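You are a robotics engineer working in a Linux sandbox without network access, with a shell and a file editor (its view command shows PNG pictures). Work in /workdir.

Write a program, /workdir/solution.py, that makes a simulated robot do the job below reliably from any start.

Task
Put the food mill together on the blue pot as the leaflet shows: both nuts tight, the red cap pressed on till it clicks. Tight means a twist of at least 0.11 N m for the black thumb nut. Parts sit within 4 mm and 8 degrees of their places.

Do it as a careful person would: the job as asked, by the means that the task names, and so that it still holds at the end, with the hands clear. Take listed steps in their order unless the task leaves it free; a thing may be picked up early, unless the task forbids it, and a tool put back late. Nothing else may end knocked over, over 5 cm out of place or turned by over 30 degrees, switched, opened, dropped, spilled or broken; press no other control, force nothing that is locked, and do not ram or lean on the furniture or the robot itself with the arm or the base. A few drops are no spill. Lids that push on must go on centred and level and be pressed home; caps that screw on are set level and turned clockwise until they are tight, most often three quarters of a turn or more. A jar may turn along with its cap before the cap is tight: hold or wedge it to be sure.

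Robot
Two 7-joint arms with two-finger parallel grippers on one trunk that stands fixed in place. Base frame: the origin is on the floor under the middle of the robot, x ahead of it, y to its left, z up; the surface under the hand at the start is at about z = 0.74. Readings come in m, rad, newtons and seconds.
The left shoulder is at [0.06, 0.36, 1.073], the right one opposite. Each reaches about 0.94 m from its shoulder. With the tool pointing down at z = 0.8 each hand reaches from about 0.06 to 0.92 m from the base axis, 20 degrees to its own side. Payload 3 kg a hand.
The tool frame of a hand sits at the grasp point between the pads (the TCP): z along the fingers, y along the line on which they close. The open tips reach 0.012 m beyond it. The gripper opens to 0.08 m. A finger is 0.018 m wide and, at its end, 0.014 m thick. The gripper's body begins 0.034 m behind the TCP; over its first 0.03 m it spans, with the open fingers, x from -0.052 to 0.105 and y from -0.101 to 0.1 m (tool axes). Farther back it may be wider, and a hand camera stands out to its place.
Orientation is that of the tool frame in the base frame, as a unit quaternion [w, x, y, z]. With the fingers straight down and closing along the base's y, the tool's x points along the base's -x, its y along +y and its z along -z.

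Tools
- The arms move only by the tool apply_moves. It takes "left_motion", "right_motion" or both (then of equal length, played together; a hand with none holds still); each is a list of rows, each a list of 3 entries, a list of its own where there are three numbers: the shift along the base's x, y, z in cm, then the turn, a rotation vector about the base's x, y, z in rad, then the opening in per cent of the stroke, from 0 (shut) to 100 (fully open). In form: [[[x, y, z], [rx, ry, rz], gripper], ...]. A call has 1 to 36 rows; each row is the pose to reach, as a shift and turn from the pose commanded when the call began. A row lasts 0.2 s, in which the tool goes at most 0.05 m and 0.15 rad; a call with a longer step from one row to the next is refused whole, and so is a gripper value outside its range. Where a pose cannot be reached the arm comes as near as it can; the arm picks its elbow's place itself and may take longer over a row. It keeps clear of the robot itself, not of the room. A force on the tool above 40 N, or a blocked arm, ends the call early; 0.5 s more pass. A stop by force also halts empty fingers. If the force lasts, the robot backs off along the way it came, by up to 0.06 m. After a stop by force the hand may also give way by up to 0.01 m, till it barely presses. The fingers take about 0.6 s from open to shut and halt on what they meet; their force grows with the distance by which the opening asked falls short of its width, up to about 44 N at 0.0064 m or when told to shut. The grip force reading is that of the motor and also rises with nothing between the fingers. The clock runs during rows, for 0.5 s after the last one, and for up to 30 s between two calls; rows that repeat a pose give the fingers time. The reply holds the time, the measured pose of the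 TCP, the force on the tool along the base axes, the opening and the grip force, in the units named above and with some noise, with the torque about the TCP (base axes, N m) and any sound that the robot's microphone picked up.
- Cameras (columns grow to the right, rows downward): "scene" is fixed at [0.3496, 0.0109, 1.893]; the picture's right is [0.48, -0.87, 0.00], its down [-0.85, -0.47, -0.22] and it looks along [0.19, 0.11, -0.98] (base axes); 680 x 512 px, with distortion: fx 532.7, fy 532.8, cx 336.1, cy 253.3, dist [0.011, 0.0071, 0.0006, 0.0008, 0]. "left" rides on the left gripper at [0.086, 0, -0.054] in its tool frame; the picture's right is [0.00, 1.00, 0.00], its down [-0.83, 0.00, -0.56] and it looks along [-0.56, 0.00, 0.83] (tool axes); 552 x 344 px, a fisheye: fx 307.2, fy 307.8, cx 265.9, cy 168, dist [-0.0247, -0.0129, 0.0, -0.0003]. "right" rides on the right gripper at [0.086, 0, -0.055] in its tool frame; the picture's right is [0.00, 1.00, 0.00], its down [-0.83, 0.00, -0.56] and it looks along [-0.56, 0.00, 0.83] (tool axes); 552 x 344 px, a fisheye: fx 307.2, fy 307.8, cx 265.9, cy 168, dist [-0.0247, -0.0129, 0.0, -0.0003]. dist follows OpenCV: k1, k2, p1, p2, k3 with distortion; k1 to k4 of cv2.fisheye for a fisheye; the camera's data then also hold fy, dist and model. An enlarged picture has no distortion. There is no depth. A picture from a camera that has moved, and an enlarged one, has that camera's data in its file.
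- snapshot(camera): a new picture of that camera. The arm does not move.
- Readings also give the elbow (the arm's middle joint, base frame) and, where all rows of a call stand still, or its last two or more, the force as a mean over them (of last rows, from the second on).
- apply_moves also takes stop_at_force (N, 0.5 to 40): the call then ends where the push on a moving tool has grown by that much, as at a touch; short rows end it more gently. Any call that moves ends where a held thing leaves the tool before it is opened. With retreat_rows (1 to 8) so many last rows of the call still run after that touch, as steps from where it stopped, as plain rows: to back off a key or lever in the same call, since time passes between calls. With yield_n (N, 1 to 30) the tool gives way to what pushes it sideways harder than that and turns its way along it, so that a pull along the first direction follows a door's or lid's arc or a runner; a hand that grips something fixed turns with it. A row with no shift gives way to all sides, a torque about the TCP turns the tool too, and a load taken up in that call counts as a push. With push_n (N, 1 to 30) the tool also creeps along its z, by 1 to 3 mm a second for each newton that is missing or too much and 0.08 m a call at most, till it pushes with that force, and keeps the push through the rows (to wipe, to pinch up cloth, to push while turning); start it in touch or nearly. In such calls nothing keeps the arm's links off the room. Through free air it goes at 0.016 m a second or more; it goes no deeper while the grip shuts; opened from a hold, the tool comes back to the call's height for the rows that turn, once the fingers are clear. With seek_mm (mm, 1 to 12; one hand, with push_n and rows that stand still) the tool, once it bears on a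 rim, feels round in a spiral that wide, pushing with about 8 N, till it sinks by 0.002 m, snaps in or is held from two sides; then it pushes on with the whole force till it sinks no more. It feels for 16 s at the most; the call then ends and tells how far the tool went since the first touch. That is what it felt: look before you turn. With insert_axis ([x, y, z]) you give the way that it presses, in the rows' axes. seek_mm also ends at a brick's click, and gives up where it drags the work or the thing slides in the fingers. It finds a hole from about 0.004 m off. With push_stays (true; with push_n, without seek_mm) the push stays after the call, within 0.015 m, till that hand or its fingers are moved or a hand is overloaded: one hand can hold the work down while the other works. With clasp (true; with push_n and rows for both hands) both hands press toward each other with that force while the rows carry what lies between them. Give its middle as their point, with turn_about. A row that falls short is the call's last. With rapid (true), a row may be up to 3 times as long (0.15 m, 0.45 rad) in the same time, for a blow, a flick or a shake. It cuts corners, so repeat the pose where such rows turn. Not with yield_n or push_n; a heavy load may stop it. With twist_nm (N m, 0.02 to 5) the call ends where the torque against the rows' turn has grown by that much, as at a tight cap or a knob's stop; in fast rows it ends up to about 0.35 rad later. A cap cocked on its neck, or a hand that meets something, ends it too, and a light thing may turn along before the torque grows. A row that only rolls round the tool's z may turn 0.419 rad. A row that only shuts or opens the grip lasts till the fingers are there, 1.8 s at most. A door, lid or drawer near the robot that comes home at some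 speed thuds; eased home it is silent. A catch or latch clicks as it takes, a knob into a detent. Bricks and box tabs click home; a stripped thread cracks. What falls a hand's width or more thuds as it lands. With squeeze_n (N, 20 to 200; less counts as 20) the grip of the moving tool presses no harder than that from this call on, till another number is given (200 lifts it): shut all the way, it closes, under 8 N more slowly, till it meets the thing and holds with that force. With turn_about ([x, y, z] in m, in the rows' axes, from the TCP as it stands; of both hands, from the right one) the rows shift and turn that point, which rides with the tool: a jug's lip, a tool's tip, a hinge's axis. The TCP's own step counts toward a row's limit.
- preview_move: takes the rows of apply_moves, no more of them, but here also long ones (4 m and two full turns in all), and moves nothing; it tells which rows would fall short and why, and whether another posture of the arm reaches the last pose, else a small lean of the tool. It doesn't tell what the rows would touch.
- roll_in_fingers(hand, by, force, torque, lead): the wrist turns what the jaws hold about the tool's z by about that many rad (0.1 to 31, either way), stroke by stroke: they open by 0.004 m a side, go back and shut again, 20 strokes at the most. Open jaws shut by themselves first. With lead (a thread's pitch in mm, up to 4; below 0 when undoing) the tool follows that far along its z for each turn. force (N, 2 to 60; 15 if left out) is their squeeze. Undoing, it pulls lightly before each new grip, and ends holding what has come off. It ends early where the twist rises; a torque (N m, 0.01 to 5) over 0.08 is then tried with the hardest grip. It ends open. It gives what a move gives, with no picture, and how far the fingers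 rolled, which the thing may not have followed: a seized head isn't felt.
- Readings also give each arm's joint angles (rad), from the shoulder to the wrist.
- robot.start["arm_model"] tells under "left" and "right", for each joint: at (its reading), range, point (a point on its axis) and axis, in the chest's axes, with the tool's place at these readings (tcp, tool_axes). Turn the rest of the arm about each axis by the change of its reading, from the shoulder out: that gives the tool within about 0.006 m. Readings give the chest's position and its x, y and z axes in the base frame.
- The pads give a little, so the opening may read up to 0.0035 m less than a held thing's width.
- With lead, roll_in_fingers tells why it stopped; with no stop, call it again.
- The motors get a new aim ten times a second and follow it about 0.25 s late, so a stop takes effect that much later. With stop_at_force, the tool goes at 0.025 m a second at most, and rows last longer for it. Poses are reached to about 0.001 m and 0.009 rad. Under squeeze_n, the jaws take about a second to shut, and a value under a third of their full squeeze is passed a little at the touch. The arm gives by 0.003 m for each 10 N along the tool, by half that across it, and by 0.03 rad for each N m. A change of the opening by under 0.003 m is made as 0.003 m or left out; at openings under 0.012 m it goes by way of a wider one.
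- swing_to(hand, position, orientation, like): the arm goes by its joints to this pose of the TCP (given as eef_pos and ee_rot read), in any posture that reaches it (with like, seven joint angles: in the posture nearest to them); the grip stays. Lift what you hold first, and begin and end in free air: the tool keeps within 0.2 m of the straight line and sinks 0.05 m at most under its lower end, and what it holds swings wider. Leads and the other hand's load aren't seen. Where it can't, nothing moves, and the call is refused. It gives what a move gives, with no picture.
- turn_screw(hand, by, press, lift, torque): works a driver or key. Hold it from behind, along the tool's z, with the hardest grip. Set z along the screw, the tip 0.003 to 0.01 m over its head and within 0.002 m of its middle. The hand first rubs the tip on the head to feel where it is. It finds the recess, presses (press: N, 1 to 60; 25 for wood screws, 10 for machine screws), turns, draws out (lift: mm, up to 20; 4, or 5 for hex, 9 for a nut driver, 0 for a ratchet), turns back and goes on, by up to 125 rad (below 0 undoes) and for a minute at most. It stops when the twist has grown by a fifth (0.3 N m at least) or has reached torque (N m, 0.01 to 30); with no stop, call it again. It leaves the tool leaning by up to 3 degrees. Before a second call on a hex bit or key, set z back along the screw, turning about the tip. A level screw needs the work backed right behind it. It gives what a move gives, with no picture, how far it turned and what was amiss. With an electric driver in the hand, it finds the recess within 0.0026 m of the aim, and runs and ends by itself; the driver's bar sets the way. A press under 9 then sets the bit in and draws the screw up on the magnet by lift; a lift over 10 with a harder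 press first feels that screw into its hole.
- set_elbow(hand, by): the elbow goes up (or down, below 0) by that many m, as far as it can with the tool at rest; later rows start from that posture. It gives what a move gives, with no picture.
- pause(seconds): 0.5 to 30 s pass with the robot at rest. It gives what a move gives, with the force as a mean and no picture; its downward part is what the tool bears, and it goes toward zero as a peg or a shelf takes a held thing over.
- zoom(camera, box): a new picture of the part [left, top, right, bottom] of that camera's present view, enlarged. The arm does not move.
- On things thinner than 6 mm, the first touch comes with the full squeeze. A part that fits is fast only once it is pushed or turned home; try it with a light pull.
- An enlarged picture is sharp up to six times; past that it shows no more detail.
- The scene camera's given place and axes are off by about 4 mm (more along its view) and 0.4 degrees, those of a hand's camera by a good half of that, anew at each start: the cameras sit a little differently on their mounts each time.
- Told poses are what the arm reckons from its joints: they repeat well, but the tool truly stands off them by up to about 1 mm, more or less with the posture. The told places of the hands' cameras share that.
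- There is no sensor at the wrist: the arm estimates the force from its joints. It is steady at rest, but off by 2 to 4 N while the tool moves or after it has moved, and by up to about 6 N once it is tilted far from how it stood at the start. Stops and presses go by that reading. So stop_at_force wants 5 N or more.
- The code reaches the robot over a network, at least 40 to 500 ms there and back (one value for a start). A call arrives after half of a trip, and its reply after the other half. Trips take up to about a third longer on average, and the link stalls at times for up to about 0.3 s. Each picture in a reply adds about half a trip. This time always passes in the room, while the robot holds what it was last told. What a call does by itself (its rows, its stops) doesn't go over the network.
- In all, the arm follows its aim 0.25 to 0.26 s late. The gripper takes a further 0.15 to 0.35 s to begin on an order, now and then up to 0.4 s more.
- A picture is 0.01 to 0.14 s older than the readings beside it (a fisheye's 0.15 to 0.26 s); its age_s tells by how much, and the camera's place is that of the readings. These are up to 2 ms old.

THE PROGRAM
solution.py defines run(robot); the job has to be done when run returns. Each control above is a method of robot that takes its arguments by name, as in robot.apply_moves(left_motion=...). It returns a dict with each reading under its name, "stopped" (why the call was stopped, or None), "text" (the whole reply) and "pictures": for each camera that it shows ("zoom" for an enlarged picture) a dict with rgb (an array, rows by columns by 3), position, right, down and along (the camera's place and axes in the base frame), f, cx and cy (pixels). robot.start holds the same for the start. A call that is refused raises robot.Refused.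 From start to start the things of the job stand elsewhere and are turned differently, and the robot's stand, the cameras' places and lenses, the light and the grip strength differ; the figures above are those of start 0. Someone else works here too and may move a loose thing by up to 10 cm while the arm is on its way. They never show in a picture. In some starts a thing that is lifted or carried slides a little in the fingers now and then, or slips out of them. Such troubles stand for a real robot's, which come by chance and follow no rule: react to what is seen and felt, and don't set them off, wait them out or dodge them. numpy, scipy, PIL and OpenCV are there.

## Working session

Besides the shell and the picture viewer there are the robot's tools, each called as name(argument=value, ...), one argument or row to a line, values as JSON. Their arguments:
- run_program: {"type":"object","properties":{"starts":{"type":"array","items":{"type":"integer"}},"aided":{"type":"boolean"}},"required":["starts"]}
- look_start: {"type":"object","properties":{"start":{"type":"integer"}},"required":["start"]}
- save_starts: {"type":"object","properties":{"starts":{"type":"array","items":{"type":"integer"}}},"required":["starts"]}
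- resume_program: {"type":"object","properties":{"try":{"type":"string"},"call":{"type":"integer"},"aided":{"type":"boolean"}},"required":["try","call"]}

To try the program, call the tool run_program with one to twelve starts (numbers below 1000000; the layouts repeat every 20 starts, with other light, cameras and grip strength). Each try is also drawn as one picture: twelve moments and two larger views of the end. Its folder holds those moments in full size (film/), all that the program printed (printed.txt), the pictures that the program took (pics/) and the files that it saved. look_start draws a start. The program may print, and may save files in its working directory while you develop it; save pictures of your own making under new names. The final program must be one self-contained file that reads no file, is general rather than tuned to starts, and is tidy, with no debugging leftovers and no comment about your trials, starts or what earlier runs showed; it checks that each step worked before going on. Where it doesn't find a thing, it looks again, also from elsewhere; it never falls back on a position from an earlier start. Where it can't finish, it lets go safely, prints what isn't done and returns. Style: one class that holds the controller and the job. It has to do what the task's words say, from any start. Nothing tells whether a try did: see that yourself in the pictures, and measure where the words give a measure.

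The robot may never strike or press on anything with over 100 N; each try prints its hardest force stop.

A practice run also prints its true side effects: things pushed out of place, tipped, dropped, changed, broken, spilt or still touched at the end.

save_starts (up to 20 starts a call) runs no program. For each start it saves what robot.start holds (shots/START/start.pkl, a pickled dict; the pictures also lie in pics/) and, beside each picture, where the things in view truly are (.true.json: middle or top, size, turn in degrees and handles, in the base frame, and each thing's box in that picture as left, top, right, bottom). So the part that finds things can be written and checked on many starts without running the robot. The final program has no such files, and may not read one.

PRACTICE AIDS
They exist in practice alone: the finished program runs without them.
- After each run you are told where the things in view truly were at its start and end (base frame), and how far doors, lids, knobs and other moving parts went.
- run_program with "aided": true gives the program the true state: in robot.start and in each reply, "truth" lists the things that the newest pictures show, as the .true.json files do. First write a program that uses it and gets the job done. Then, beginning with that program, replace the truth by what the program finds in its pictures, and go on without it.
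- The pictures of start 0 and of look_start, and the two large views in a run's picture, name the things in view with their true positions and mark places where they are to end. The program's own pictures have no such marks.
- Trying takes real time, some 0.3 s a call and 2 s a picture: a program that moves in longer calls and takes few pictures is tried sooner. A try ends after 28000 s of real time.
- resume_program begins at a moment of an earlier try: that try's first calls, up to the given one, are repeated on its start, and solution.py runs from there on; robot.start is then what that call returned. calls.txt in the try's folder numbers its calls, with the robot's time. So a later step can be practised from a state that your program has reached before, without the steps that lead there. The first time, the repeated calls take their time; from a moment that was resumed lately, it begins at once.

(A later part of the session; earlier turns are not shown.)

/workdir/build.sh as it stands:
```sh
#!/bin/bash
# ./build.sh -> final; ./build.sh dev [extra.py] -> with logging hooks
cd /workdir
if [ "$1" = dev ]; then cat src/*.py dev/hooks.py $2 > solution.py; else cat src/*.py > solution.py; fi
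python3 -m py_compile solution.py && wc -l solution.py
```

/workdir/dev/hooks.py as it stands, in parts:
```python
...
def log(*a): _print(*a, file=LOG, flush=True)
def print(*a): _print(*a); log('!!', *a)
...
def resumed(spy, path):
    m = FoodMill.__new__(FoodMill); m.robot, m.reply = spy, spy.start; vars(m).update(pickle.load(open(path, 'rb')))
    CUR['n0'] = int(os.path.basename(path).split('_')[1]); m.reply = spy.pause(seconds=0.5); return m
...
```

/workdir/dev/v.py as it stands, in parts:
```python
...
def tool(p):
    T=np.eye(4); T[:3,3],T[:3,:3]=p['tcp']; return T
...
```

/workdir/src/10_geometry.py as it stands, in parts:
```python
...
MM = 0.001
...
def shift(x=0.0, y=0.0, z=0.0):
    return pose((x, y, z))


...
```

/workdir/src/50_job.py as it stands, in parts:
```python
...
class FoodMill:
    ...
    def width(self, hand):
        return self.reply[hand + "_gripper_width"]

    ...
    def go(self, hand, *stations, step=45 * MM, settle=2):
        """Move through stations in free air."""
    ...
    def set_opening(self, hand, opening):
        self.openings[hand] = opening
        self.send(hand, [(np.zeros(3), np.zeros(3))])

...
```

View /workdir/runs/013_start0/film.png

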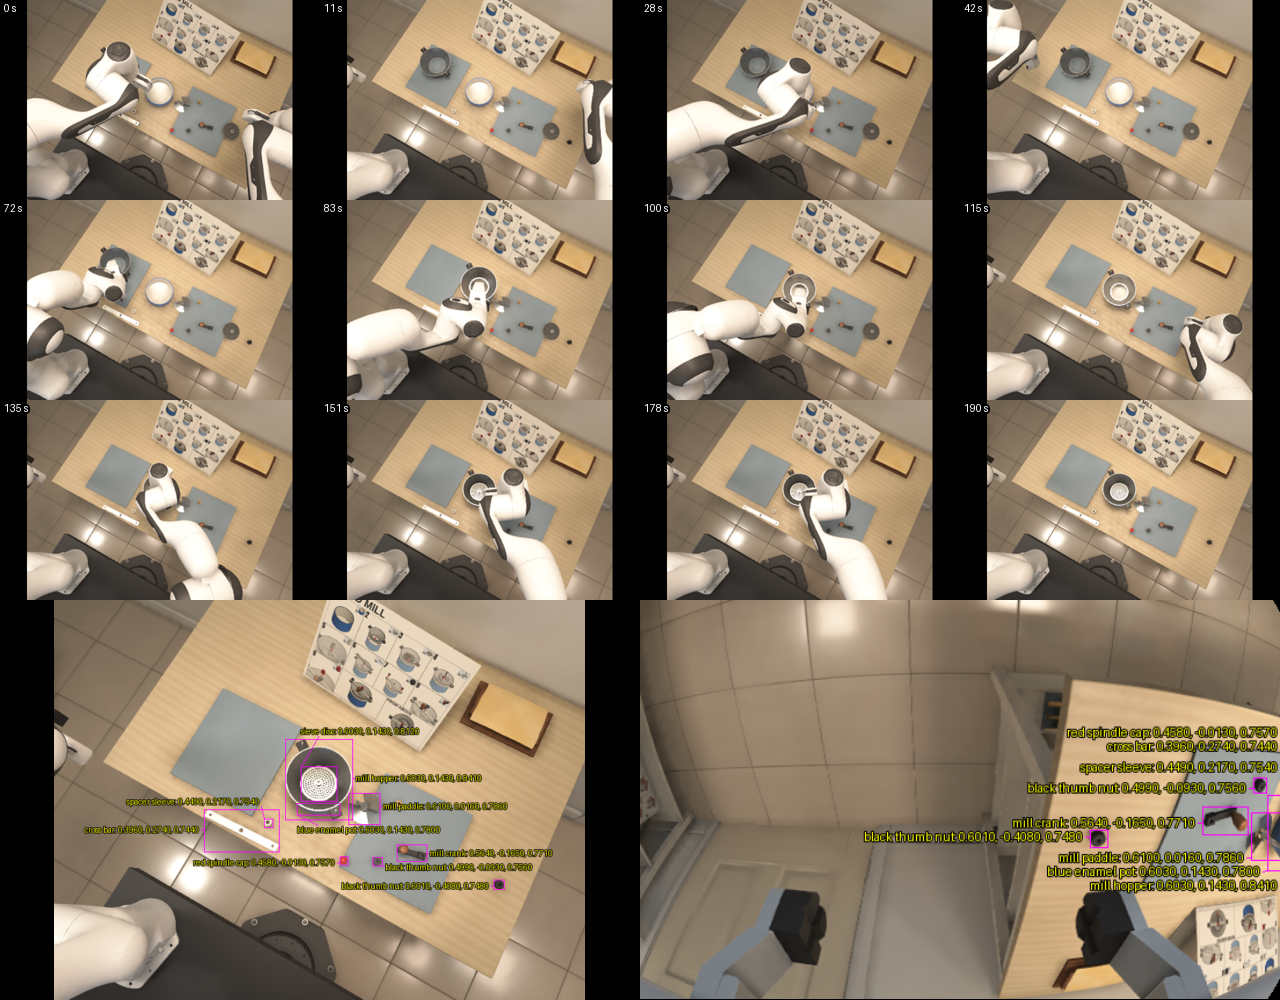

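```bash
cd /workdir && cut -c1-230 runs/013_start3/log.txt | sed -n 24,75p
```

```text
   -> right pitch/yaw at pick [-0.  9.  0.] 45 goal 45
pick #61 t=98.5 cpu=16 disc right
  fit12 #63 disc q=0.99 at [ 682.5 -338.2  747.8] moved [0.3 0.2 0.4] tilt 9.0 yaw -0.0 err [-0.   0.8  0.7] T.tilt 9 T.yaw 116.0 0.2s
    #65 t=106.2 r [ 686.4 -338.7  769.9] w 0.0331 F [0.2, -0.1, 1.2] M [-0.11, 0.02, -0.19] {'stop_at_force': 8} 
place #67 t=108.7 cpu=16 0.785
  fit13 #69 disc q=0.95 at [596.4  44.6 887.3] moved [ 1.  -0.3 -0.1] tilt 0.2 yaw 44.9 err [-0.6 -0.4  0.3] T.tilt 0 T.yaw 160.0 0.2s
  fit14 #70 hopper q=0.96 at [595.1  44.9 798.9] moved [-0.7  0.   1. ] tilt 0.1 yaw 60.5 err [-0.8  1.  -1.6] T.tilt 0 T.yaw 60.0 0.2s
  fit15 #72 disc q=0.98 at [595.6  45.1 828.9] moved [0. 0. 0.] tilt 0.3 yaw 44.9 err [-0.3  0.1 -0.1] T.tilt 0 T.yaw 160.0 0.2s
  fit16 #73 hopper q=0.88 at [595.1  45.1 799.7] moved [0.  0.2 0.7] tilt 0.2 yaw 60.2 err [-0.8  1.2 -0.8] T.tilt 0 T.yaw 60.0 0.2s
    #78 t=124.1 r [594.7  45.7 828.5] w 0.0163 F [-0.7, 0.7, -0.8] M [-0.12, -0.2, -0.13] {'stop_at_force': 6} 
release #78 t=124.1 cpu=17
  fit17 #82 disc q=0.98 at [595.1  45.6 801.7] moved [ 0.5  0.4 -3.8] tilt 0.6 yaw 44.9 err [ 0.   0.6 -1.3] T.tilt 0 T.yaw 160.0 0.2s
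install #82 t=129.4 cpu=18 paddle
  fit18 #84 paddle q=0.89 at [ 464.3 -124.9  747.8] moved [ 0.3  1.1 -0.2] tilt 11.7 yaw 115.7 err [-1.2 -0.5 -0.1] T.tilt 12 T.yaw 115.0 0.3s
plan_fitting #84 t=132.1 cpu=18 paddle
   -> right pitch/yaw at pick [ -5.9 -10.1   0. ] 75 goal 60
pick #84 t=132.1 cpu=19 paddle right
  fit19 #86 paddle q=0.98 at [ 464.7 -125.2  748.1] moved [ 0.4 -0.3  0.4] tilt 11.9 yaw 115.4 err [-0.6 -0.1  0.2] T.tilt 12 T.yaw 115.0 0.2s
    #88 t=140.6 r [ 454.3 -118.3  803.8] w 0.025 F [-1.1, 2.0, -0.2] M [-0.1, -0.27, -0.02] {'stop_at_force': 8} 
place #90 t=143.5 cpu=19 1.05
  fit20 #92 paddle q=0.92 at [593.9  45.4 894.4] moved [-0.5 -0.1  0.4] tilt 1.1 yaw 60.0 err [-0.9  0.2  0.4] T.tilt 1 T.yaw 60.0 0.2s
  fit21 #94 disc q=0.92 at [594.2  45.3 803.1] moved [-0.9 -0.3  1.4] tilt 0.1 yaw 44.9 err [-0.8  0.3  0.1] T.tilt 0 T.yaw 160.0 0.2s
  fit22 #96 paddle q=0.98 at [594.4  44.6 836.5] moved [-0.  0.  0.] tilt 0.2 yaw 60.0 err [-0.6  0.5  0.5] T.tilt 0 T.yaw 60.0 0.2s
  fit23 #98 disc q=0.94 at [594.3  45.  803.4] moved [ 0.1 -0.3  0.3] tilt 0.1 yaw 44.9 err [-0.7 -0.   0.4] T.tilt 0 T.yaw 160.0 0.2s
    #102 t=159.4 r [594.5  45.2 864.5] w 0.0094 F [1.0, 0.9, 1.3] M [-0.08, 0.06, -0.11] {'stop_at_force': 6} 
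release #102 t=159.4 cpu=20
  fit24 #106 paddle q=0.30 at [590.   37.7 811.8] moved [-4.4 -7.4  4.1] tilt 11.0 yaw 62.6 err [ -3.1 -10.8   4. ] T.tilt 6 T.yaw 109.0 0.4s
  fit25 #108 paddle q=0.43 at [592.7  43.  802.6] moved [-1.7 -2.1 -5.1] tilt 11.5 yaw 59.8 err [ 0.9 -4.3 -5.3] T.tilt 6 T.yaw 109.0 0.3s
survey #108 t=167.4 cpu=21 -0.03
  fit26 #111 fingers q=0.99 at [ 442.2 -350.  1038.3] moved [ 0.1 -0.  -0.1] tilt 158.1 yaw -0.6  0.2s
  fit27 #126 fingers q=0.99 at [ 444.2   92.2 1032.6] moved [ 0.1 -0.  -0.1] tilt 158.4 yaw -0.1  0.2s
    {'pot': [595.0, 44.0, 739.0], 'hopper': [595.0, 45.0, 800.0], 'disc': [594.0, 45.0, 803.0], 'leaflet': [796.0, 86.0, 740.0], 'bar': [398.0, 298.0, 748.0], 'crank': [530.0, -252.0, 748.0], 'cap': [500.0, -316.0, 744.0], 'nut 1'
survey #143 t=205.4 cpu=29 0.0
  fit28 #147 fingers q=0.99 at [ 458.4 -318.9 1038.2] moved [-0.  0.  0.] tilt 158.2 yaw 0.6  0.2s
  fit29 #162 fingers q=0.98 at [ 459.2  121.  1033.1] moved [-0. -0.  0.] tilt 158.1 yaw -0.1  0.2s
    {'pot': [595.0, 44.0, 739.0], 'hopper': [595.0, 45.0, 800.0], 'disc': [594.0, 45.0, 803.0], 'leaflet': [796.0, 86.0, 740.0], 'bar': [398.0, 298.0, 748.0], 'crank': [532.0, -254.0, 748.0], 'cap': [500.0, -318.0, 744.0], 'nut 1'
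survey #179 t=251.2 cpu=36 0.03
  fit30 #183 fingers q=1.00 at [ 472.9 -289.2 1038.9] moved [ 0. -0. -0.] tilt 158.2 yaw 0.7  0.2s
  fit31 #198 fingers q=0.98 at [ 473.9  150.8 1032.6] moved [ 0. -0.  0.] tilt 158.1 yaw -0.1  0.2s
    {'pot': [595.0, 44.0, 739.0], 'hopper': [595.0, 45.0, 800.0], 'disc': [594.0, 45.0, 803.0], 'leaflet': [796.0, 84.0, 740.0], 'bar': [398.0, 298.0, 748.0], 'crank': [532.0, -254.0, 748.0], 'cap': [500.0, -318.0, 744.0], 'nut 1'
  fit32 #217 paddle q=0.33 at [371.9 359.1 752. ] moved [-4.1 -8.9  6. ] tilt 31.2 yaw 149.9 err [-231.9  319.8  -61.3] T.tilt 6 T.yaw 109.0 0.3s
  fit33 #219 paddle q=0.30 at [372.1 375.7 750.3] moved [-3.9  7.7  4.3] tilt 12.0 yaw 160.4 err [-223.2  315.5  -57.7] T.tilt 6 T.yaw 109.0 0.4s
survey #219 t=309.7 cpu=45 -0.03
  fit34 #223 fingers q=0.99 at [ 443.  -351.  1038.5] moved [-0.  0.  0.] tilt 158.1 yaw -0.6  0.2s
  fit35 #238 fingers q=1.00 at [ 444.7   90.3 1032.7] moved [ 0. -0. -0.] tilt 158.2 yaw -1.3  0.2s
    {'pot': [595.0, 44.0, 739.0], 'hopper': [595.0, 45.0, 800.0], 'disc': [594.0, 45.0, 803.0], 'leaflet': [796.0, 86.0, 740.0], 'bar': [398.0, 298.0, 748.0], 'crank': [530.0, -252.0, 748.0], 'cap': [500.0, -318.0, 744.0], 'nut 1'
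!! paddle: the paddle is nowhere to be seen
recover #255 t=350.8 cpu=53
survey #255 t=350.8 cpu=53 -0.03
  fit36 #259 fingers q=1.00 at [ 442.7 -351.4 1039.1] moved [ 0. -0. -0.] tilt 157.8 yaw -1.1  0.2s
  fit37 #274 fingers q=1.00 at [ 444.4   90.2 1032.8] moved [ 0. -0.  0.] tilt 158.1 yaw -0.7  0.3s
    {'pot': [595.0, 44.0, 739.0], 'hopper': [595.0, 45.0, 800.0], 'disc': [594.0, 45.0, 803.0], 'leaflet': [796.0, 86.0, 740.0], 'bar': [398.0, 298.0, 748.0], 'crank': [532.0, -252.0, 748.0], 'cap': [500.0, -318.0, 744.0], 'nut 1'
```

```bash
cd /workdir && cut -c1-230 runs/013_start4/log.txt | sed -n 34,135p
```

```text
release #79 t=117.6 cpu=18
  fit17 #83 disc q=0.92 at [612.4 187.4 802.1] moved [-0.8 -0.4 -2.2] tilt 0.6 yaw 44.6 err [-0.7  0.5 -0.9] T.tilt 0 T.yaw -45.0 0.2s
install #83 t=122.7 cpu=18 paddle
  fit18 #85 paddle q=0.96 at [608.9 -59.4 750.1] moved [ 0.9 -1.4 -0.9] tilt 0.2 yaw 90.2 err [-0.9  0.6 -0.9] T.tilt 0 T.yaw -90.0 0.4s
plan_fitting #85 t=125.3 cpu=18 paddle
   -> left pitch/yaw at pick [0. 0. 0.] -120 goal 61
pick #85 t=125.3 cpu=19 paddle left
  fit19 #88 paddle q=0.97 at [610.4 -59.3 750.8] moved [1.5 0.1 0.7] tilt 0.2 yaw 90.0 err [ 0.4  0.6 -0.2] T.tilt 0 T.yaw -90.0 0.2s
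    #90 t=139.8 l [610.1 -58.9 807.1] w 0.025 F [-0.6, 0.6, 1.8] M [-0.16, -0.04, 0.25] {'stop_at_force': 8} 
place #92 t=142.5 cpu=19 1.07
  fit20 #94 paddle q=0.90 at [611.4 187.8 895. ] moved [-0.5  0.4 -0.3] tilt 0.1 yaw 61.8 err [ 0.5 -0.1 -0. ] T.tilt 0 T.yaw -118.0 0.2s
  fit21 #96 disc q=0.91 at [612.4 186.8 801.4] moved [ 0.  -0.6 -0.7] tilt 0.5 yaw 44.6 err [-0.5 -0.2 -1.6] T.tilt 0 T.yaw -45.0 0.2s
  fit22 #98 paddle q=0.94 at [612.4 186.9 833.4] moved [0.  0.  0.1] tilt 0.7 yaw 61.4 err [-0.1  0.1 -0.6] T.tilt 0 T.yaw -119.0 0.2s
  fit23 #100 disc q=0.92 at [612.3 187.1 801.5] moved [-0.1  0.2  0.1] tilt 0.7 yaw 44.7 err [-0.6  0.1 -1.5] T.tilt 0 T.yaw -45.0 0.2s
    #103 t=155.9 l [613.1 187.3 863.6] w 0.0095 F [-0.9, 0.8, 1.6] M [-0.1, 0.0, 0.19] {'stop_at_force': 6} 
release #103 t=155.9 cpu=21
  fit24 #107 paddle q=0.80 at [612.3 186.9 807. ] moved [-0.1 -0.  -0. ] tilt 1.0 yaw 60.7 err [-1.4  0.2 -0. ] T.tilt 0 T.yaw -119.0 0.3s
install #107 t=163.0 cpu=21 sleeve
  fit25 #110 sleeve q=0.99 at [ 670.2 -309.9  739.3] moved [ 0.2  0.1 -4.7] tilt 0.2 yaw 0.0 err [-0.8  0.1 -0.7] T.tilt 0 T.yaw 52.0 0.1s
  fit26 #110 sleeve q=1.00 at [ 670.2 -310.   767.3] moved [ 0.2  0.  -4.7] tilt 179.8 yaw -123.6 err [-0.8  0.1 -0.7] T.tilt 0 T.yaw 52.0 0.1s
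plan_fitting #110 t=170.1 cpu=21 sleeve
   -> right pitch/yaw at pick [0. 0. 0.] 45 goal 45
pick #110 t=170.1 cpu=22 sleeve right
  fit27 #112 sleeve q=0.92 at [ 670.3 -309.9  739.4] moved [ 0.2 -0.   0.1] tilt 0.2 yaw 0.0 err [-0.6  0.  -0.6] T.tilt 0 T.yaw 52.0 0.1s
    #114 t=177.1 r [ 670.  -309.6  766.7] w 0.035 F [-0.7, 0.3, 1.0] M [0.03, -0.07, 0.09] {'stop_at_force': 8} 
place #116 t=179.8 cpu=22 0.785
  fit28 #118 sleeve q=0.95 at [612.6 186.5 967.7] moved [-0.4 -0.3  0.2] tilt 0.1 yaw 44.6 err [-0.5  0.5 -1.3] T.tilt 0 T.yaw 97.0 0.1s
  fit29 #120 paddle q=0.93 at [611.2 186.7 806.4] moved [-1.1 -0.3 -0.5] tilt 0.3 yaw 61.8 err [-1.6 -0.2 -0.6] T.tilt 0 T.yaw -119.0 0.3s
  fit30 #122 sleeve q=0.97 at [612.3 187.  907.8] moved [-0. -0.  0.] tilt 0.4 yaw 45.1 err [-0.7  0.1 -0.2] T.tilt 0 T.yaw 97.0 0.1s
  fit31 #124 paddle q=0.92 at [611.9 186.7 806.7] moved [0.7 0.  0.3] tilt 0.3 yaw 61.4 err [-0.9 -0.2 -0.3] T.tilt 0 T.yaw -119.0 0.3s
    #129 t=199.5 r [612.  187.6 860.8] w 0.0192 F [0.3, -0.2, -0.2] M [0.23, 0.05, 0.02] {'stop_at_force': 6} 
release #129 t=199.5 cpu=23
  fit32 #133 sleeve q=0.54 at [617.5 194.9 829.9] moved [ 5.5  7.6 -3.6] tilt 17.0 yaw 45.1 err [ 2.   3.7 -1.7] T.tilt 0 T.yaw 97.0 0.2s
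  fit33 #136 sleeve q=0.92 at [612.8 187.6 831.1] moved [ 0.8  0.2 -2.5] tilt 0.2 yaw 45.1 err [-0.3 -0.4  0.1] T.tilt 0 T.yaw 97.0 0.2s
install #136 t=213.5 cpu=23 bar
  fit34 #138 bar q=1.00 at [418.4 455.3 747.3] moved [ 0.4  1.3 -0.7] tilt 0.6 yaw 78.1 err [-0.6  0.3 -0.7] T.tilt 0 T.yaw -102.0 0.2s
plan_fitting #138 t=216.5 cpu=24 bar
   -> left pitch/yaw at pick [0. 0. 0.] -102 goal 61
pick #138 t=216.5 cpu=24 bar left
  fit35 #140 bar q=1.00 at [418.4 455.4 747.5] moved [0.  0.  0.3] tilt 0.1 yaw 78.1 err [-0.6  0.4 -0.5] T.tilt 0 T.yaw -102.0 0.1s
    #142 t=225.3 l [418.3 455.8 761.3] w 0.0377 F [-0.1, -0.1, 0.9] M [-0.19, 0.08, 0.21] {'stop_at_force': 8} 
place #144 t=227.9 cpu=24 1.07
  fit36 #146 bar q=0.98 at [613.8 187.7 958.5] moved [-0.3 -0.4 -0.1] tilt 0.5 yaw 89.4 err [-0.2 -0.2 -0.5] T.tilt 0 T.yaw -91.0 0.2s
  fit37 #147 hopper q=0.95 at [613.7 186.5 798.5] moved [ 0.5 -1.1 -0. ] tilt 0.2 yaw 60.3 err [-0.3 -0.3 -2. ] T.tilt 0 T.yaw -120.0 0.2s
  fit38 #149 bar q=0.83 at [613.6 186.9 899.4] moved [-0.1 -0.3  0.3] tilt 0.8 yaw 60.8 err [-0.3 -0.  -0.6] T.tilt 0 T.yaw -119.0 0.2s
  fit39 #150 hopper q=1.00 at [613.9 187.  799. ] moved [0.2 0.5 0.5] tilt 0.0 yaw 60.3 err [-0.1 -0.  -1.5] T.tilt 0 T.yaw -120.0 0.1s
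    #155 t=243.8 l [614.5 188.  882.8] w 0.0217 F [-1.6, -0.5, 2.4] M [-0.15, 0.02, 0.16] {'stop_at_force': 6} 
    #158 t=248.0 l [614.5 188.  883. ] w 0.0217 F [-1.3, -0.9, 1.9] M [-0.23, 0.08, 0.07] {'stop_at_force': 6} 
    #161 t=252.3 l [614.1 187.2 882.6] w 0.0217 F [-1.1, -1.3, 1.3] M [-0.08, 0.04, 0.08] {'stop_at_force': 6} 
    #164 t=256.4 l [614.2 187.3 883. ] w 0.0217 F [-2.5, -1.9, 1.8] M [-0.01, -0.12, 0.07] {'stop_at_force': 6} 
    #169 t=263.1 l [615.3 187.3 882.9] w 0.0217 F [-0.7, -1.3, 2.2] M [-0.02, -0.04, 0.24] {'stop_at_force': 6} 
    #174 t=269.8 l [614.7 188.5 883. ] w 0.0217 F [-1.7, -4.1, 0.5] M [-0.16, -0.09, 0.1] {'stop_at_force': 6} 
    #179 t=276.4 l [613.5 186.4 882.9] w 0.0217 F [-1.8, -0.6, 2.1] M [-0.03, -0.1, -0.01] {'stop_at_force': 6} 
    #181 t=279.4 l [613.9 188.4 883. ] w 0.0217 F [-2.4, -0.4, 2.8] M [-0.01, -0.14, 0.12] {'stop_at_force': 6} 
    #186 t=286.2 l [615.7 187.5 883. ] w 0.0217 F [-1.2, -0.8, 1.2] M [0.1, 0.0, 0.1] {'stop_at_force': 6} 
    #191 t=294.8 l [612.9 187.5 873.4] w 0.0217 F [-2.3, -0.5, 5.6] M [0.0, 0.06, 0.26] {'stop_at_force': 6} 
release #191 t=294.8 cpu=25
  fit40 #195 bar q=0.99 at [612.4 186.9 859.2] moved [-0.1  0.  -0.6] tilt 0.9 yaw 60.2 err [-0.7 -0.2 -0.8] T.tilt 0 T.yaw -120.0 0.2s
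install #195 t=301.7 cpu=25 nut 1
  fit41 #197 nut q=0.81 at [459.  -83.1 748.2] moved [1.  0.9 4.2] tilt 0.9 yaw 7.1 err [-0.1  0.8  0.2] T.tilt 0 T.yaw 37.0 0.2s
  fit42 #197 nut q=0.52 at [459.2 -83.7 767.9] moved [1.2 0.3 7.9] tilt 179.0 yaw 165.6 err [0.2 0.2 3.9] T.tilt 0 T.yaw 37.0 0.2s
plan_fitting #197 t=305.1 cpu=26 nut 1
   -> left pitch/yaw at pick [0. 0. 0.] -98 goal 45
pick #197 t=305.1 cpu=26 nut 1 left
  fit43 #199 nut q=0.82 at [458.9 -83.5 747.8] moved [-0.1 -0.4 -0.4] tilt 0.7 yaw 7.3 err [-0.2  0.4 -0.2] T.tilt 0 T.yaw 37.0 0.1s
    #201 t=312.7 l [458.4 -83.2 762.7] w 0.039 F [-0.6, -0.2, 1.3] M [-0.06, 0.03, 0.04] {'stop_at_force': 8} 
place #203 t=315.3 cpu=26 0.785
  fit44 #205 nut q=0.88 at [663.  271.7 954.4] moved [-0.2 -0.6 -0.2] tilt 0.3 yaw 44.8 err [-0.  -0.3 -0.6] T.tilt 0 T.yaw 75.0 0.2s
  fit45 #207 hopper q=0.83 at [613.1 186.7 798.4] moved [-0.8 -0.3 -0.6] tilt 0.2 yaw 61.9 err [-0.8 -0.3 -2.1] T.tilt 0 T.yaw -120.0 0.3s
  fit46 #209 nut q=0.88 at [658.8 273.4 894.6] moved [-0. -0. -0.] tilt 0.2 yaw 44.8 err [-0.2 -0.7 -0.4] T.tilt 0 T.yaw 75.0 0.2s
  fit47 #211 hopper q=0.82 at [613.1 186.  799. ] moved [-0.  -0.7  0.6] tilt 0.1 yaw 63.2 err [-0.9 -0.9 -1.5] T.tilt 0 T.yaw -120.0 0.3s
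    #215 t=327.9 l [656.8 274.6 895.9] w 0.0227 F [-1.7, -0.6, 1.3] M [-0.01, -0.22, 0.03] {'stop_at_force': 6} 
    #220 t=334.6 l [657.1 274.1 895.8] w 0.0227 F [0.6, 0.8, 1.5] M [-0.2, 0.12, 0.2] {'stop_at_force': 6} 
    #223 t=339.1 l [657.3 273.8 895.6] w 0.0227 F [-0.4, 0.7, 1.5] M [-0.2, -0.06, 0.17] {'stop_at_force': 6} 
    #228 t=345.8 l [657.2 274.2 895.6] w 0.0227 F [-0.6, 0.4, 0.1] M [-0.1, 0.03, -0.03] {'stop_at_force': 6} 
    #230 t=349.0 l [657.5 274.7 895.8] w 0.0227 F [-1.7, 1.0, 0.4] M [-0.18, -0.14, -0.07] {'stop_at_force': 6} 
    #235 t=355.3 l [656.1 274.9 895.6] w 0.0227 F [-1.4, -1.4, -0.1] M [0.07, -0.1, 0.06] {'stop_at_force': 6} 
    #240 t=362.1 l [658.  273.4 895.7] w 0.0227 F [-1.3, -1.7, 0.8] M [0.17, -0.2, 0.0] {'stop_at_force': 6} 
    #245 t=368.9 l [655.8 274.5 895.7] w 0.0227 F [-1.1, -1.1, 1.4] M [0.1, -0.12, 0.06] {'stop_at_force': 6} 
    #250 t=375.2 l [657.6 275.2 895.6] w 0.0227 F [-0.1, -1.4, 0.5] M [0.24, 0.03, 0.14] {'stop_at_force': 6} 
    #255 t=382.3 l [657.1 273.6 895.8] w 0.0227 F [-0.7, 0.8, 1.8] M [-0.18, 0.04, 0.22] {'stop_at_force': 6} 
    #260 t=389.1 l [658.5 274.1 895.8] w 0.0227 F [-1.5, 0.6, 1.6] M [-0.35, -0.08, 0.05] {'stop_at_force': 6} 
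!! nut 1: the nut 1 won't go into its place
recover #260 t=389.1 cpu=28
set_down #260 t=389.1 cpu=28
    #262 t=397.8 l [459.1 -82.5 762.7] w 0.0227 F [-1.9, -0.1, -0.4] M [-0.12, -0.1, 0.15] {'stop_at_force': 6} 
release #262 t=397.8 cpu=28
  fit48 #266 nut q=0.82 at [458.9 -82.  748.5] moved [-0.1  1.2  4.5] tilt 1.1 yaw 7.7 err [-0.1  0.8  0.5] T.tilt 0 T.yaw 37.0 0.2s
  fit49 #266 nut q=0.43 at [458.1 -81.5 767.4] moved [-1.   1.7  7.4] tilt 169.1 yaw -93.2 err [0.2 0.4 3.5] T.tilt 0 T.yaw 37.0 0.2s
plan_fitting #266 t=402.8 cpu=28 nut 1
   -> left pitch/yaw at pick [0. 0. 0.] -97 goal 45
pick #266 t=402.8 cpu=29 nut 1 left
  fit50 #268 nut q=0.84 at [459.3 -82.3 748.2] moved [ 0.4 -0.3 -0.3] tilt 0.8 yaw 7.9 err [0.2 0.6 0.2] T.tilt 0 T.yaw 37.0 0.1s
    #270 t=410.4 l [459.3 -81.7 763.7] w 0.039 F [-1.5, 0.0, 3.0] M [-0.23, -0.17, 0.27] {'stop_at_force': 8} 
place #272 t=413.0 cpu=29 0.785
  fit51 #274 nut q=0.89 at [657.4 273.4 954.1] moved [ 0.4 -0.9 -0.8] tilt 0.5 yaw 44.5 err [ 0.3 -0.6 -0.9] T.tilt 1 T.yaw 74.0 0.2s
  fit52 #276 hopper q=0.83 at [613.5 186.6 798.6] moved [ 0.5  0.6 -0.4] tilt 0.0 yaw 62.0 err [-0.4 -0.4 -1.9] T.tilt 0 T.yaw -120.0 0.3s
  fit53 #278 nut q=0.86 at [660.3 272.8 893.9] moved [-0.   0.1  0. ] tilt 0.4 yaw 45.0 err [ 0.3 -0.3 -1.1] T.tilt 0 T.yaw 75.0 0.2s
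  fit54 #280 hopper q=0.82 at [613.6 186.3 798.9] moved [ 0.  -0.3  0.3] tilt 0.1 yaw 63.2 err [-0.4 -0.6 -1.6] T.tilt 0 T.yaw -120.0 0.3s
    #285 t=427.2 l [656.7 275.2 896.8] w 0.0227 F [0.4, 0.8, 3.4] M [-0.16, 0.0, 0.12] {'stop_at_force': 6} 
    #290 t=433.9 l [656.5 276.1 896.9] w 0.0227 F [0.5, -0.6, 4.1] M [0.0, 0.03, 0.01] {'stop_at_force': 6} 
    #292 t=437.1 l [657.7 275.  896.9] w 0.0227 F [0.1, 1.0, 1.9] M [-0.14, 0.04, 0.1] {'stop_at_force': 6} 
```

```bash
cd /workdir && cut -c1-330 runs/013_start2/log.txt | grep -n -A22 "install.*nut 1"
```

```text
101:install #199 t=340.5 cpu=28 nut 1
102-  fit47 #202 nut q=0.76 at [ 536.3 -406.5  740.6] moved [ 0.3 -4.5 -3.4] tilt 1.7 yaw -14.3 err [-0.5  0.4  0.6] T.tilt 0 T.yaw -134.0 0.2s
103-  fit48 #202 nut q=0.40 at [ 534.5 -406.2  761.4] moved [-1.5 -4.2  1.4] tilt 169.8 yaw -44.2 err [-1.2  0.4  5.5] T.tilt 0 T.yaw -134.0 0.2s
104-  fit49 #202 nut q=0.41 at [ 526.5 -407.   755.9] moved [-1.5 -5.   0.9] tilt 112.8 yaw 16.8 err [-3.1  0.3  4.8] T.tilt 0 T.yaw -134.0 0.2s
105-  fit50 #202 nut q=0.33 at [ 530.5 -410.4  751.7] moved [ 0.2 -2.7 -3.3] tilt 115.3 yaw 25.0 err [ 0.2 -0.7  0.2] T.tilt 0 T.yaw -134.0 0.2s
106-  fit51 #202 nut q=0.29 at [ 533.1 -414.4  755.7] moved [-2.9 -4.4  0.7] tilt 63.9 yaw 102.4 err [-5.8 -0.5 11.2] T.tilt 0 T.yaw -134.0 0.2s
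107-  fit52 #202 nut q=0.26 at [ 547.  -411.8  744.2] moved [  5.3  -4.1 -10.8] tilt 67.6 yaw 161.3 err [ 3.7 -0.9 -0.8] T.tilt 0 T.yaw -134.0 0.2s
108-  fit53 #202 nut q=0.43 at [ 546.8 -407.   747.2] moved [ 2.8 -5.  -7.8] tilt 71.9 yaw 166.4 err [2.2 0.3 1.7] T.tilt 0 T.yaw -134.0 0.2s
109-  fit54 #202 nut q=0.36 at [ 545.5 -401.8  745. ] moved [  3.8  -5.4 -10. ] tilt 63.7 yaw -160.8 err [2.4 1.4 0.6] T.tilt 0 T.yaw -134.0 0.2s
110-  fit55 #202 nut q=0.35 at [ 534.9 -398.6  752.7] moved [-1.1 -4.6 -2.3] tilt 113.6 yaw -52.4 err [0.8 1.7 1.5] T.tilt 0 T.yaw -134.0 0.2s
111-  fit56 #202 nut q=0.39 at [ 527.3 -402.4  757. ] moved [-3.1 -6.   2. ] tilt 116.1 yaw -30.2 err [-3.2  1.7  5.5] T.tilt 0 T.yaw -134.0 0.2s
112-plan_fitting #202 t=347.8 cpu=30 nut 1
113-   -> right pitch/yaw at pick [0. 0. 0.] 46 goal 30
114-pick #202 t=347.8 cpu=30 nut 1 right
115-  fit57 #204 nut q=0.82 at [ 536.9 -406.8  740.3] moved [ 0.7 -0.3 -0.3] tilt 1.2 yaw -14.6 err [0.1 0.3 0.3] T.tilt 0 T.yaw -134.0 0.1s
116-    #206 t=357.7 r [ 537.  -407.6  755.3] w 0.0389 F [-0.9, 0.1, 1.7] M [-0.01, -0.03, 0.05] {'stop_at_force': 8} 
117-place #208 t=360.6 cpu=30 0.524
118-    #209 t=364.3 r [599.   58.9 953. ] w 0.0232 F [-0.4, -0.9, -0.2] M [0.15, 0.09, -0.13]  right hand out of reach, approached as far as the arm can: row 13 (row 13: joint 1 at its end (1 is at the shoulder); short by 0.006 m and 0.0 rad)
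119-!! nut 1: the right arm fell short
120-recover #209 t=364.3 cpu=30
121-set_down #209 t=364.3 cpu=30
122-    #211 t=373.5 r [ 537.  -408.1  755.4] w 0.0232 F [-0.3, -0.1, 0.2] M [0.02, -0.05, -0.12] {'stop_at_force': 6} 
123-release #211 t=373.5 cpu=30
```

```bash
cd /workdir && cat dev/mont.py; ls runs/013_start3 | head -50; ls runs/013_start3/pics | head; cat dev/data.py
```

```text
import sys,glob
from PIL import Image, ImageDraw
def mont(files,out,cols=3,scale=1.0,rot=False):
    ims=[Image.open(f).convert('RGB') for f in files]
    if rot: ims=[i.rotate(180) for i in ims]
    w=int(max(i.width for i in ims)*scale);h=int(max(i.height for i in ims)*scale)
    rows=(len(ims)+cols-1)//cols
    M=Image.new('RGB',(w*cols,h*rows))
    for k,(i,f) in enumerate(zip(ims,files)):
        i=i.resize((int(i.width*scale),int(i.height*scale)),Image.LANCZOS)
        ImageDraw.Draw(i).text((2,2),f.split('/')[-1][:-4],fill=(255,255,0))
        M.paste(i,((k%cols)*w,(k//cols)*h))
    M.save(out)
if __name__=='__main__':
    import argparse
    a=argparse.ArgumentParser();a.add_argument('files',nargs='+');a.add_argument('-o',default='/workdir/pics/m.png');a.add_argument('-c',type=int,default=3);a.add_argument('-s',type=float,default=1);a.add_argument('-r',action='store_true')
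    a=a.parse_args();mont(a.files,a.o,a.c,a.s,a.r)
calls.txt
film
film.png
fit001_fingers.jpg
fit002_fingers.jpg
fit003_pot.jpg
fit004_hopper.jpg
fit005_hopper.jpg
fit006_hopper.jpg
fit007_pot.jpg
fit008_hopper.jpg
fit009_pot.jpg
fit010_hopper.jpg
fit011_disc.jpg
fit012_disc.jpg
fit013_disc.jpg
fit014_hopper.jpg
fit015_disc.jpg
fit016_hopper.jpg
fit017_disc.jpg
fit018_paddle.jpg
fit019_paddle.jpg
fit020_paddle.jpg
fit021_disc.jpg
fit022_paddle.jpg
fit023_disc.jpg
fit024_paddle.jpg
fit025_paddle.jpg
fit026_fingers.jpg
fit027_fingers.jpg
fit028_fingers.jpg
fit029_fingers.jpg
fit030_fingers.jpg
fit031_fingers.jpg
fit032_paddle.jpg
fit033_paddle.jpg
fit034_fingers.jpg
fit035_fingers.jpg
fit036_fingers.jpg
fit037_fingers.jpg
fit038_fingers.jpg
fit039_fingers.jpg
fit040_fingers.jpg
fit041_fingers.jpg
fit042_fingers.jpg
fit043_fingers.jpg
fit044_fingers.jpg
fit045_fingers.jpg
fit046_fingers.jpg
fit047_fingers.jpg
000_left.json
000_left.png
000_right.json
000_right.png
000_scene.json
000_scene.png
004_zoom.json
004_zoom.png
005_zoom.json
005_zoom.png
import pickle,glob,cv2,numpy as np
def load(s):
    f=sorted(glob.glob(f'/workdir/runs/*_start{s}/data.pkl'))[-1]
    D=pickle.load(open(f,'rb'))
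    for k,p in D.items():
        if isinstance(p,dict) and 'rgb' in p: p['rgb']=cv2.imdecode(p['rgb'],1)
    return D
def starts(): return sorted({int(f.split('_start')[1].split('/')[0]) for f in glob.glob('/workdir/runs/*_start*/data.pkl')})
def sheet(ims,cols,out='/workdir/pics/m1.png',scale=1):
    h=max(i.shape[0] for i in ims);w=max(i.shape[1] for i in ims);rows=-(-len(ims)//cols)
    M=np.zeros((rows*h,cols*w,3),np.uint8)
    for k,i in enumerate(ims):
        if i.ndim==2: i=np.dstack([i]*3)
        M[k//cols*h:k//cols*h+i.shape[0],k%cols*w:k%cols*w+i.shape[1]]=i
    if scale!=1: M=cv2.resize(M,None,fx=scale,fy=scale,interpolation=cv2.INTER_AREA)
    cv2.imwrite(out,M[...,::-1])
```

```bash
cd /workdir && python3 dev/mont.py runs/013_start3/fit02[0-5]*.jpg -c 3 -s 0.6 && python3 -c "
from PIL import Image; print(Image.open('pics/m.png').size)"; sed -n 1,8p runs/013_start3/calls.txt | cut -c1-300
```

```text
(1986, 662)
1 4.2 s apply_moves
2 5.7 s apply_moves
3 5.8 s zoom
4 6.1 s zoom
5 6.7 s snapshot
6 8.5 s apply_moves
7 8.7 s snapshot
8 10.2 s apply_moves
```

View /workdir/pics/m.png

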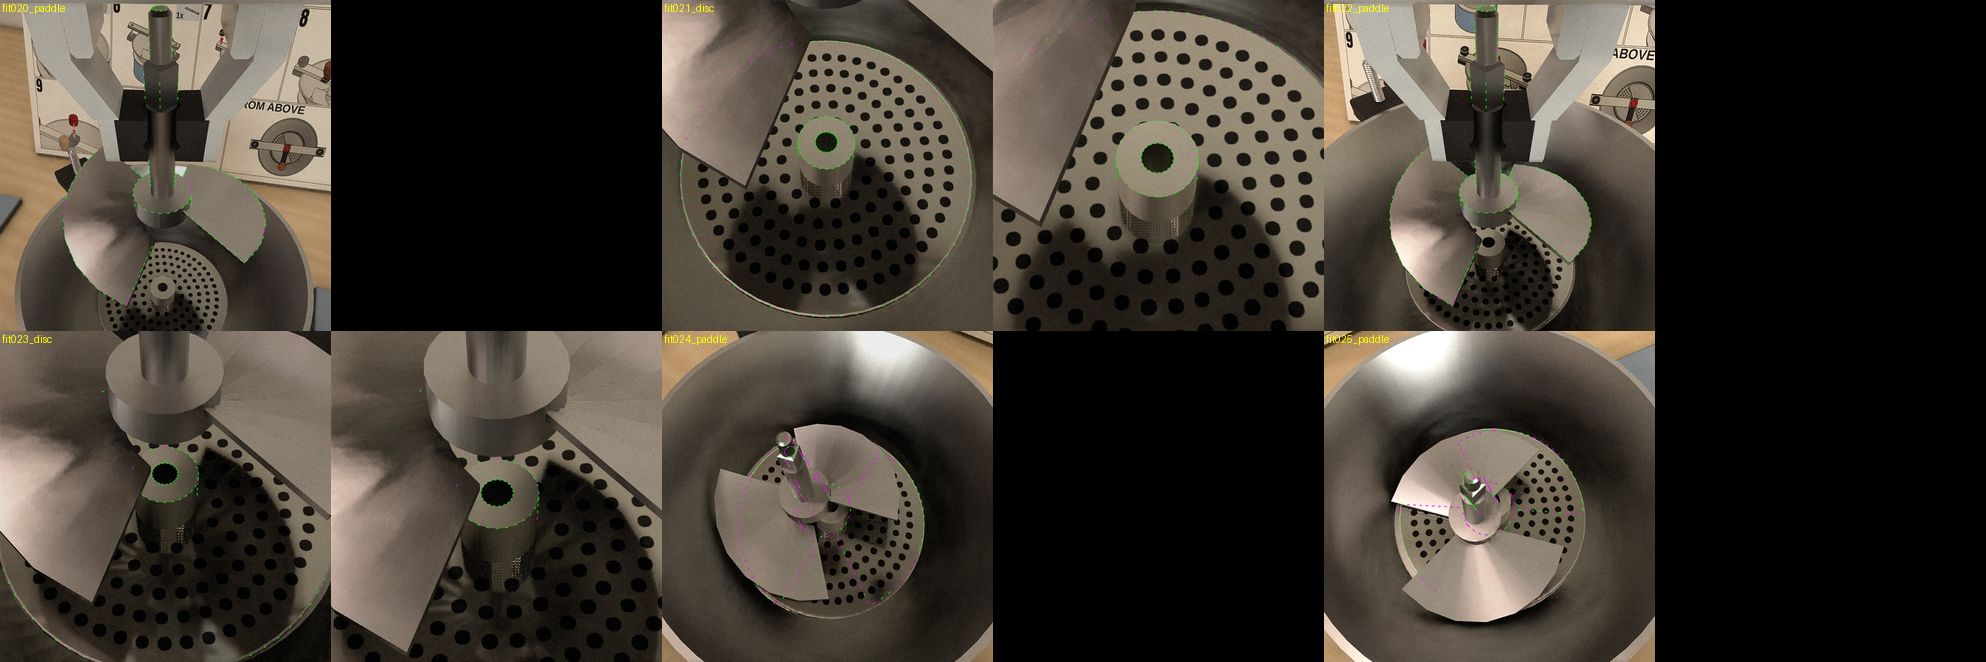

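```bash
cd /workdir && sed -n 96,108p runs/013_start3/calls.txt; ls runs/013_start3/*.pkl; cat > /tmp/x.py <<'EOF'
VERBOSE = True
def dev_main(spy):
    m = resumed(spy, '/workdir/runs/013_start3/state_90_place.pkl')
    def snap(tag):
        p = spy.snapshot(camera='right')
        cv2.imwrite(f'snap_{tag}.jpg', p['pictures']['right']['rgb'][::-1, ::-1, ::-1])
        log(tag, [(t['name'], t['centre'], t['tilt'], t['yaw']) for t in spy.truth if 'paddle' in t['name'] and 'centre' in t])
    snap('a')
    m.set_opening('right', 0.0202); snap('b')
    for k in range(3):
        m.go('right', m.tool('right') @ shift(z=-0.015), step=15 * MM, settle=0); snap(f'c{k}')
EOF
./build.sh dev /tmp/x.py
```

```text
96 150.0 s zoom
97 150.5 s zoom
98 150.8 s zoom
99 152.4 s apply_moves
100 153.6 s apply_moves
101 154.9 s apply_moves
102 159.4 s apply_moves
103 160.6 s apply_moves
104 162.1 s apply_moves
105 163.8 s apply_moves
106 164.0 s zoom
107 167.4 s apply_moves
108 167.5 s zoom
runs/013_start3/state_38_install.pkl
runs/013_start3/state_46_place.pkl
runs/013_start3/state_58_install.pkl
runs/013_start3/state_67_place.pkl
runs/013_start3/state_82_install.pkl
runs/013_start3/state_90_place.pkl
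1226 solution.py
```

resume_program(
  try="013_start3",
  call=102,
  aided=true,
)

```text
start 3: the program ran to its end; ended at 166 s after 10 calls; force stops 0; side effects: fm paddle is still touched; picture: runs/014_start3/film.png
truly, at the start (base frame, m): blue enamel pot middle [0.595, 0.044, 0.78], turned 170.0 degrees; mill hopper middle [0.571, 0.424, 0.788], turned 68.0 degrees; sieve disc middle [0.684, -0.339, 0.756], turned 116.0 degrees; mill paddle middle [0.465, -0.125, 0.791], turned 115.0 degrees; spacer sleeve middle [0.794, -0.176, 0.754], turned -50.0 degrees; cross bar middle [0.4, 0.299, 0.752], turned -82.0 degrees; mill crank middle [0.506, -0.241, 0.771], turned 153.0 degrees; black thumb nut middle [0.566, -0.312, 0.756], turned -36.0 degrees; black thumb nut middle [0.391, 0.035, 0.748], turned -154.0 degrees; red spindle cap middle [0.502, -0.317, 0.757], turned -102.0 degrees; paddle board middle [0.53, -0.225, 0.752], turned -90.0 degrees; food mill leaflet middle [0.892, 0.102, 0.873], turned -81.0 degrees; hopper board middle [0.521, 0.381, 0.744], turned -85.0 degrees
truly, at the end (base frame, m): blue enamel pot middle [0.595, 0.044, 0.78], turned 170.0 degrees; mill hopper middle [0.596, 0.044, 0.841], turned 60.0 degrees; sieve disc middle [0.595, 0.045, 0.812], turned 160.0 degrees; mill paddle middle [0.594, 0.049, 0.895], turned 60.0 degrees; spacer sleeve middle [0.794, -0.176, 0.754], turned -50.0 degrees; cross bar middle [0.4, 0.299, 0.752], turned -81.0 degrees; mill crank middle [0.506, -0.241, 0.771], turned 153.0 degrees; black thumb nut middle [0.566, -0.312, 0.756], turned -36.0 degrees; black thumb nut middle [0.391, 0.035, 0.748], turned -154.0 degrees; red spindle cap middle [0.502, -0.317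, 0.757], turned -102.0 degrees; food mill leaflet middle [0.892, 0.102, 0.873], turned -81.0 degrees; paddle board middle [0.53, -0.225, 0.752], turned -90.0 degrees; hopper board middle [0.521, 0.381, 0.744], turned -85.0 degrees
end t=166.0 calls=10 cpu=0 real=16
```

```bash
cd /workdir && cut -c1-300 runs/014_start3/log.txt; python3 dev/mont.py runs/014_start3/snap_*.jpg -c 3
```

```text
    #1 t=160.5 r [594.5  45.3 864.4] w 0.0094 F [1.2, 1.0, 1.6] M [-0.08, 0.05, -0.1] {'seconds': 0.5} 
a [('mill paddle', [0.595, 0.045, 0.85], 0, 60.0), ('paddle board', [0.53, -0.225, 0.752], 0, -90.0)]
    #3 t=162.1 r [594.5  45.3 864.4] w 0.0204 F [0.3, 0.5, 3.9] M [0.01, 0.0, -0.14]  
b [('mill paddle', [0.594, 0.048, 0.851], 6, 60.0), ('paddle board', [0.53, -0.225, 0.752], 0, -90.0)]
    #5 t=163.4 r [593.9  44.8 878.1] w 0.0204 F [-0.9, 0.7, -2.5] M [0.0, -0.18, -0.19]  
c0 [('mill paddle', [0.594, 0.049, 0.864], 4, 60.0), ('paddle board', [0.53, -0.225, 0.752], 0, -90.0)]
    #7 t=164.7 r [594.2  44.9 893.1] w 0.0204 F [0.1, 0.3, -1.2] M [0.03, -0.08, -0.13]  
c1 [('mill paddle', [0.594, 0.049, 0.88], 4, 60.0), ('paddle board', [0.53, -0.225, 0.752], 0, -90.0)]
    #9 t=166.0 r [594.1  44.7 908.6] w 0.0204 F [0.1, 1.3, 0.0] M [-0.1, 0.0, -0.06]  
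c2 [('mill paddle', [0.594, 0.049, 0.895], 4, 60.0), ('paddle board', [0.53, -0.225, 0.752], 0, -90.0)]
!! end t=166.0 calls=10 cpu=0 real=16
```

View /workdir/pics/m.png

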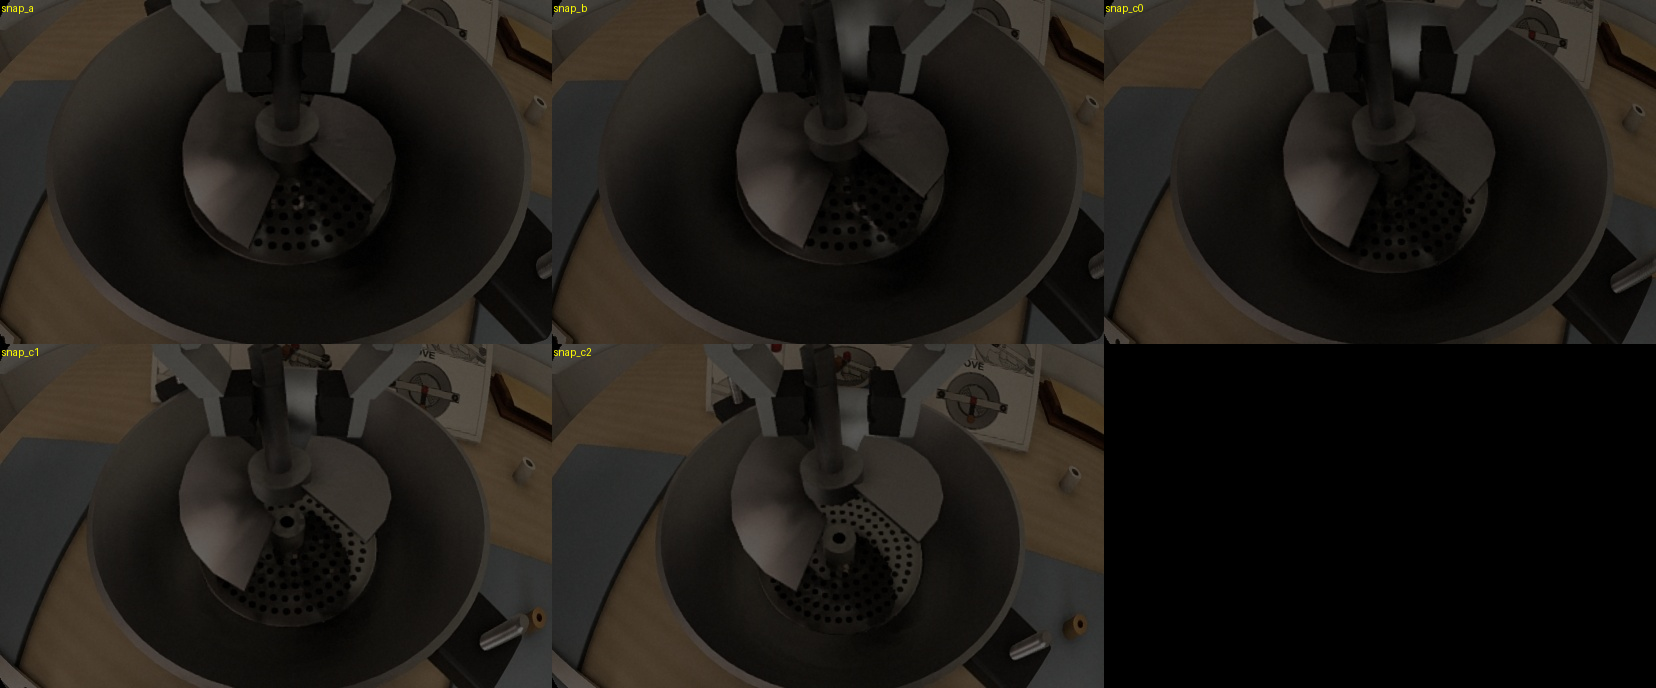

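```bash
cd /workdir && cat > /tmp/x.py <<'EOF'
def dev_main(spy):
    m = resumed(spy, '/workdir/runs/013_start3/state_90_place.pkl')
    def snap(tag):
        p = spy.snapshot(camera='right')
        cv2.imwrite(f'snap_{tag}.jpg', p['pictures']['right']['rgb'][::-1, ::-1, ::-1])
        log(tag, 'w', m.width('right'), m.reply['right_ft_force'], [(t['centre'], t['tilt'], t['yaw']) for t in spy.truth if t['name'] in ('mill paddle', 'sieve disc') and 'centre' in t])
    T = m.tool('right')
    for w in (14, 18, 22, 26, 30, 36, 44):
        m.set_opening('right', w * MM); snap(f'a{w}')
    k = 0
    for dx, dz in ((0, 0), (0, 0), (0.5, 0), (-0.5, 0), (1, 0), (2, 0), (3, 0), (-3, 0), (5, 0), (0, 3), (0, 6), (0, -3), (0, 0)):
        m.go('right', T @ shift(dx * MM, 0, dz * MM)); m.set_opening('right', 0); w = m.width('right')
        m.reply = spy.pause(seconds=2)
        m.set_opening('right', 0.02); k += 1; snap(f'b{k}_{dx}_{dz}_{w}')
        m.set_opening('right', 0.04)
EOF
./build.sh dev /tmp/x.py
```

```text
1230 solution.py
```

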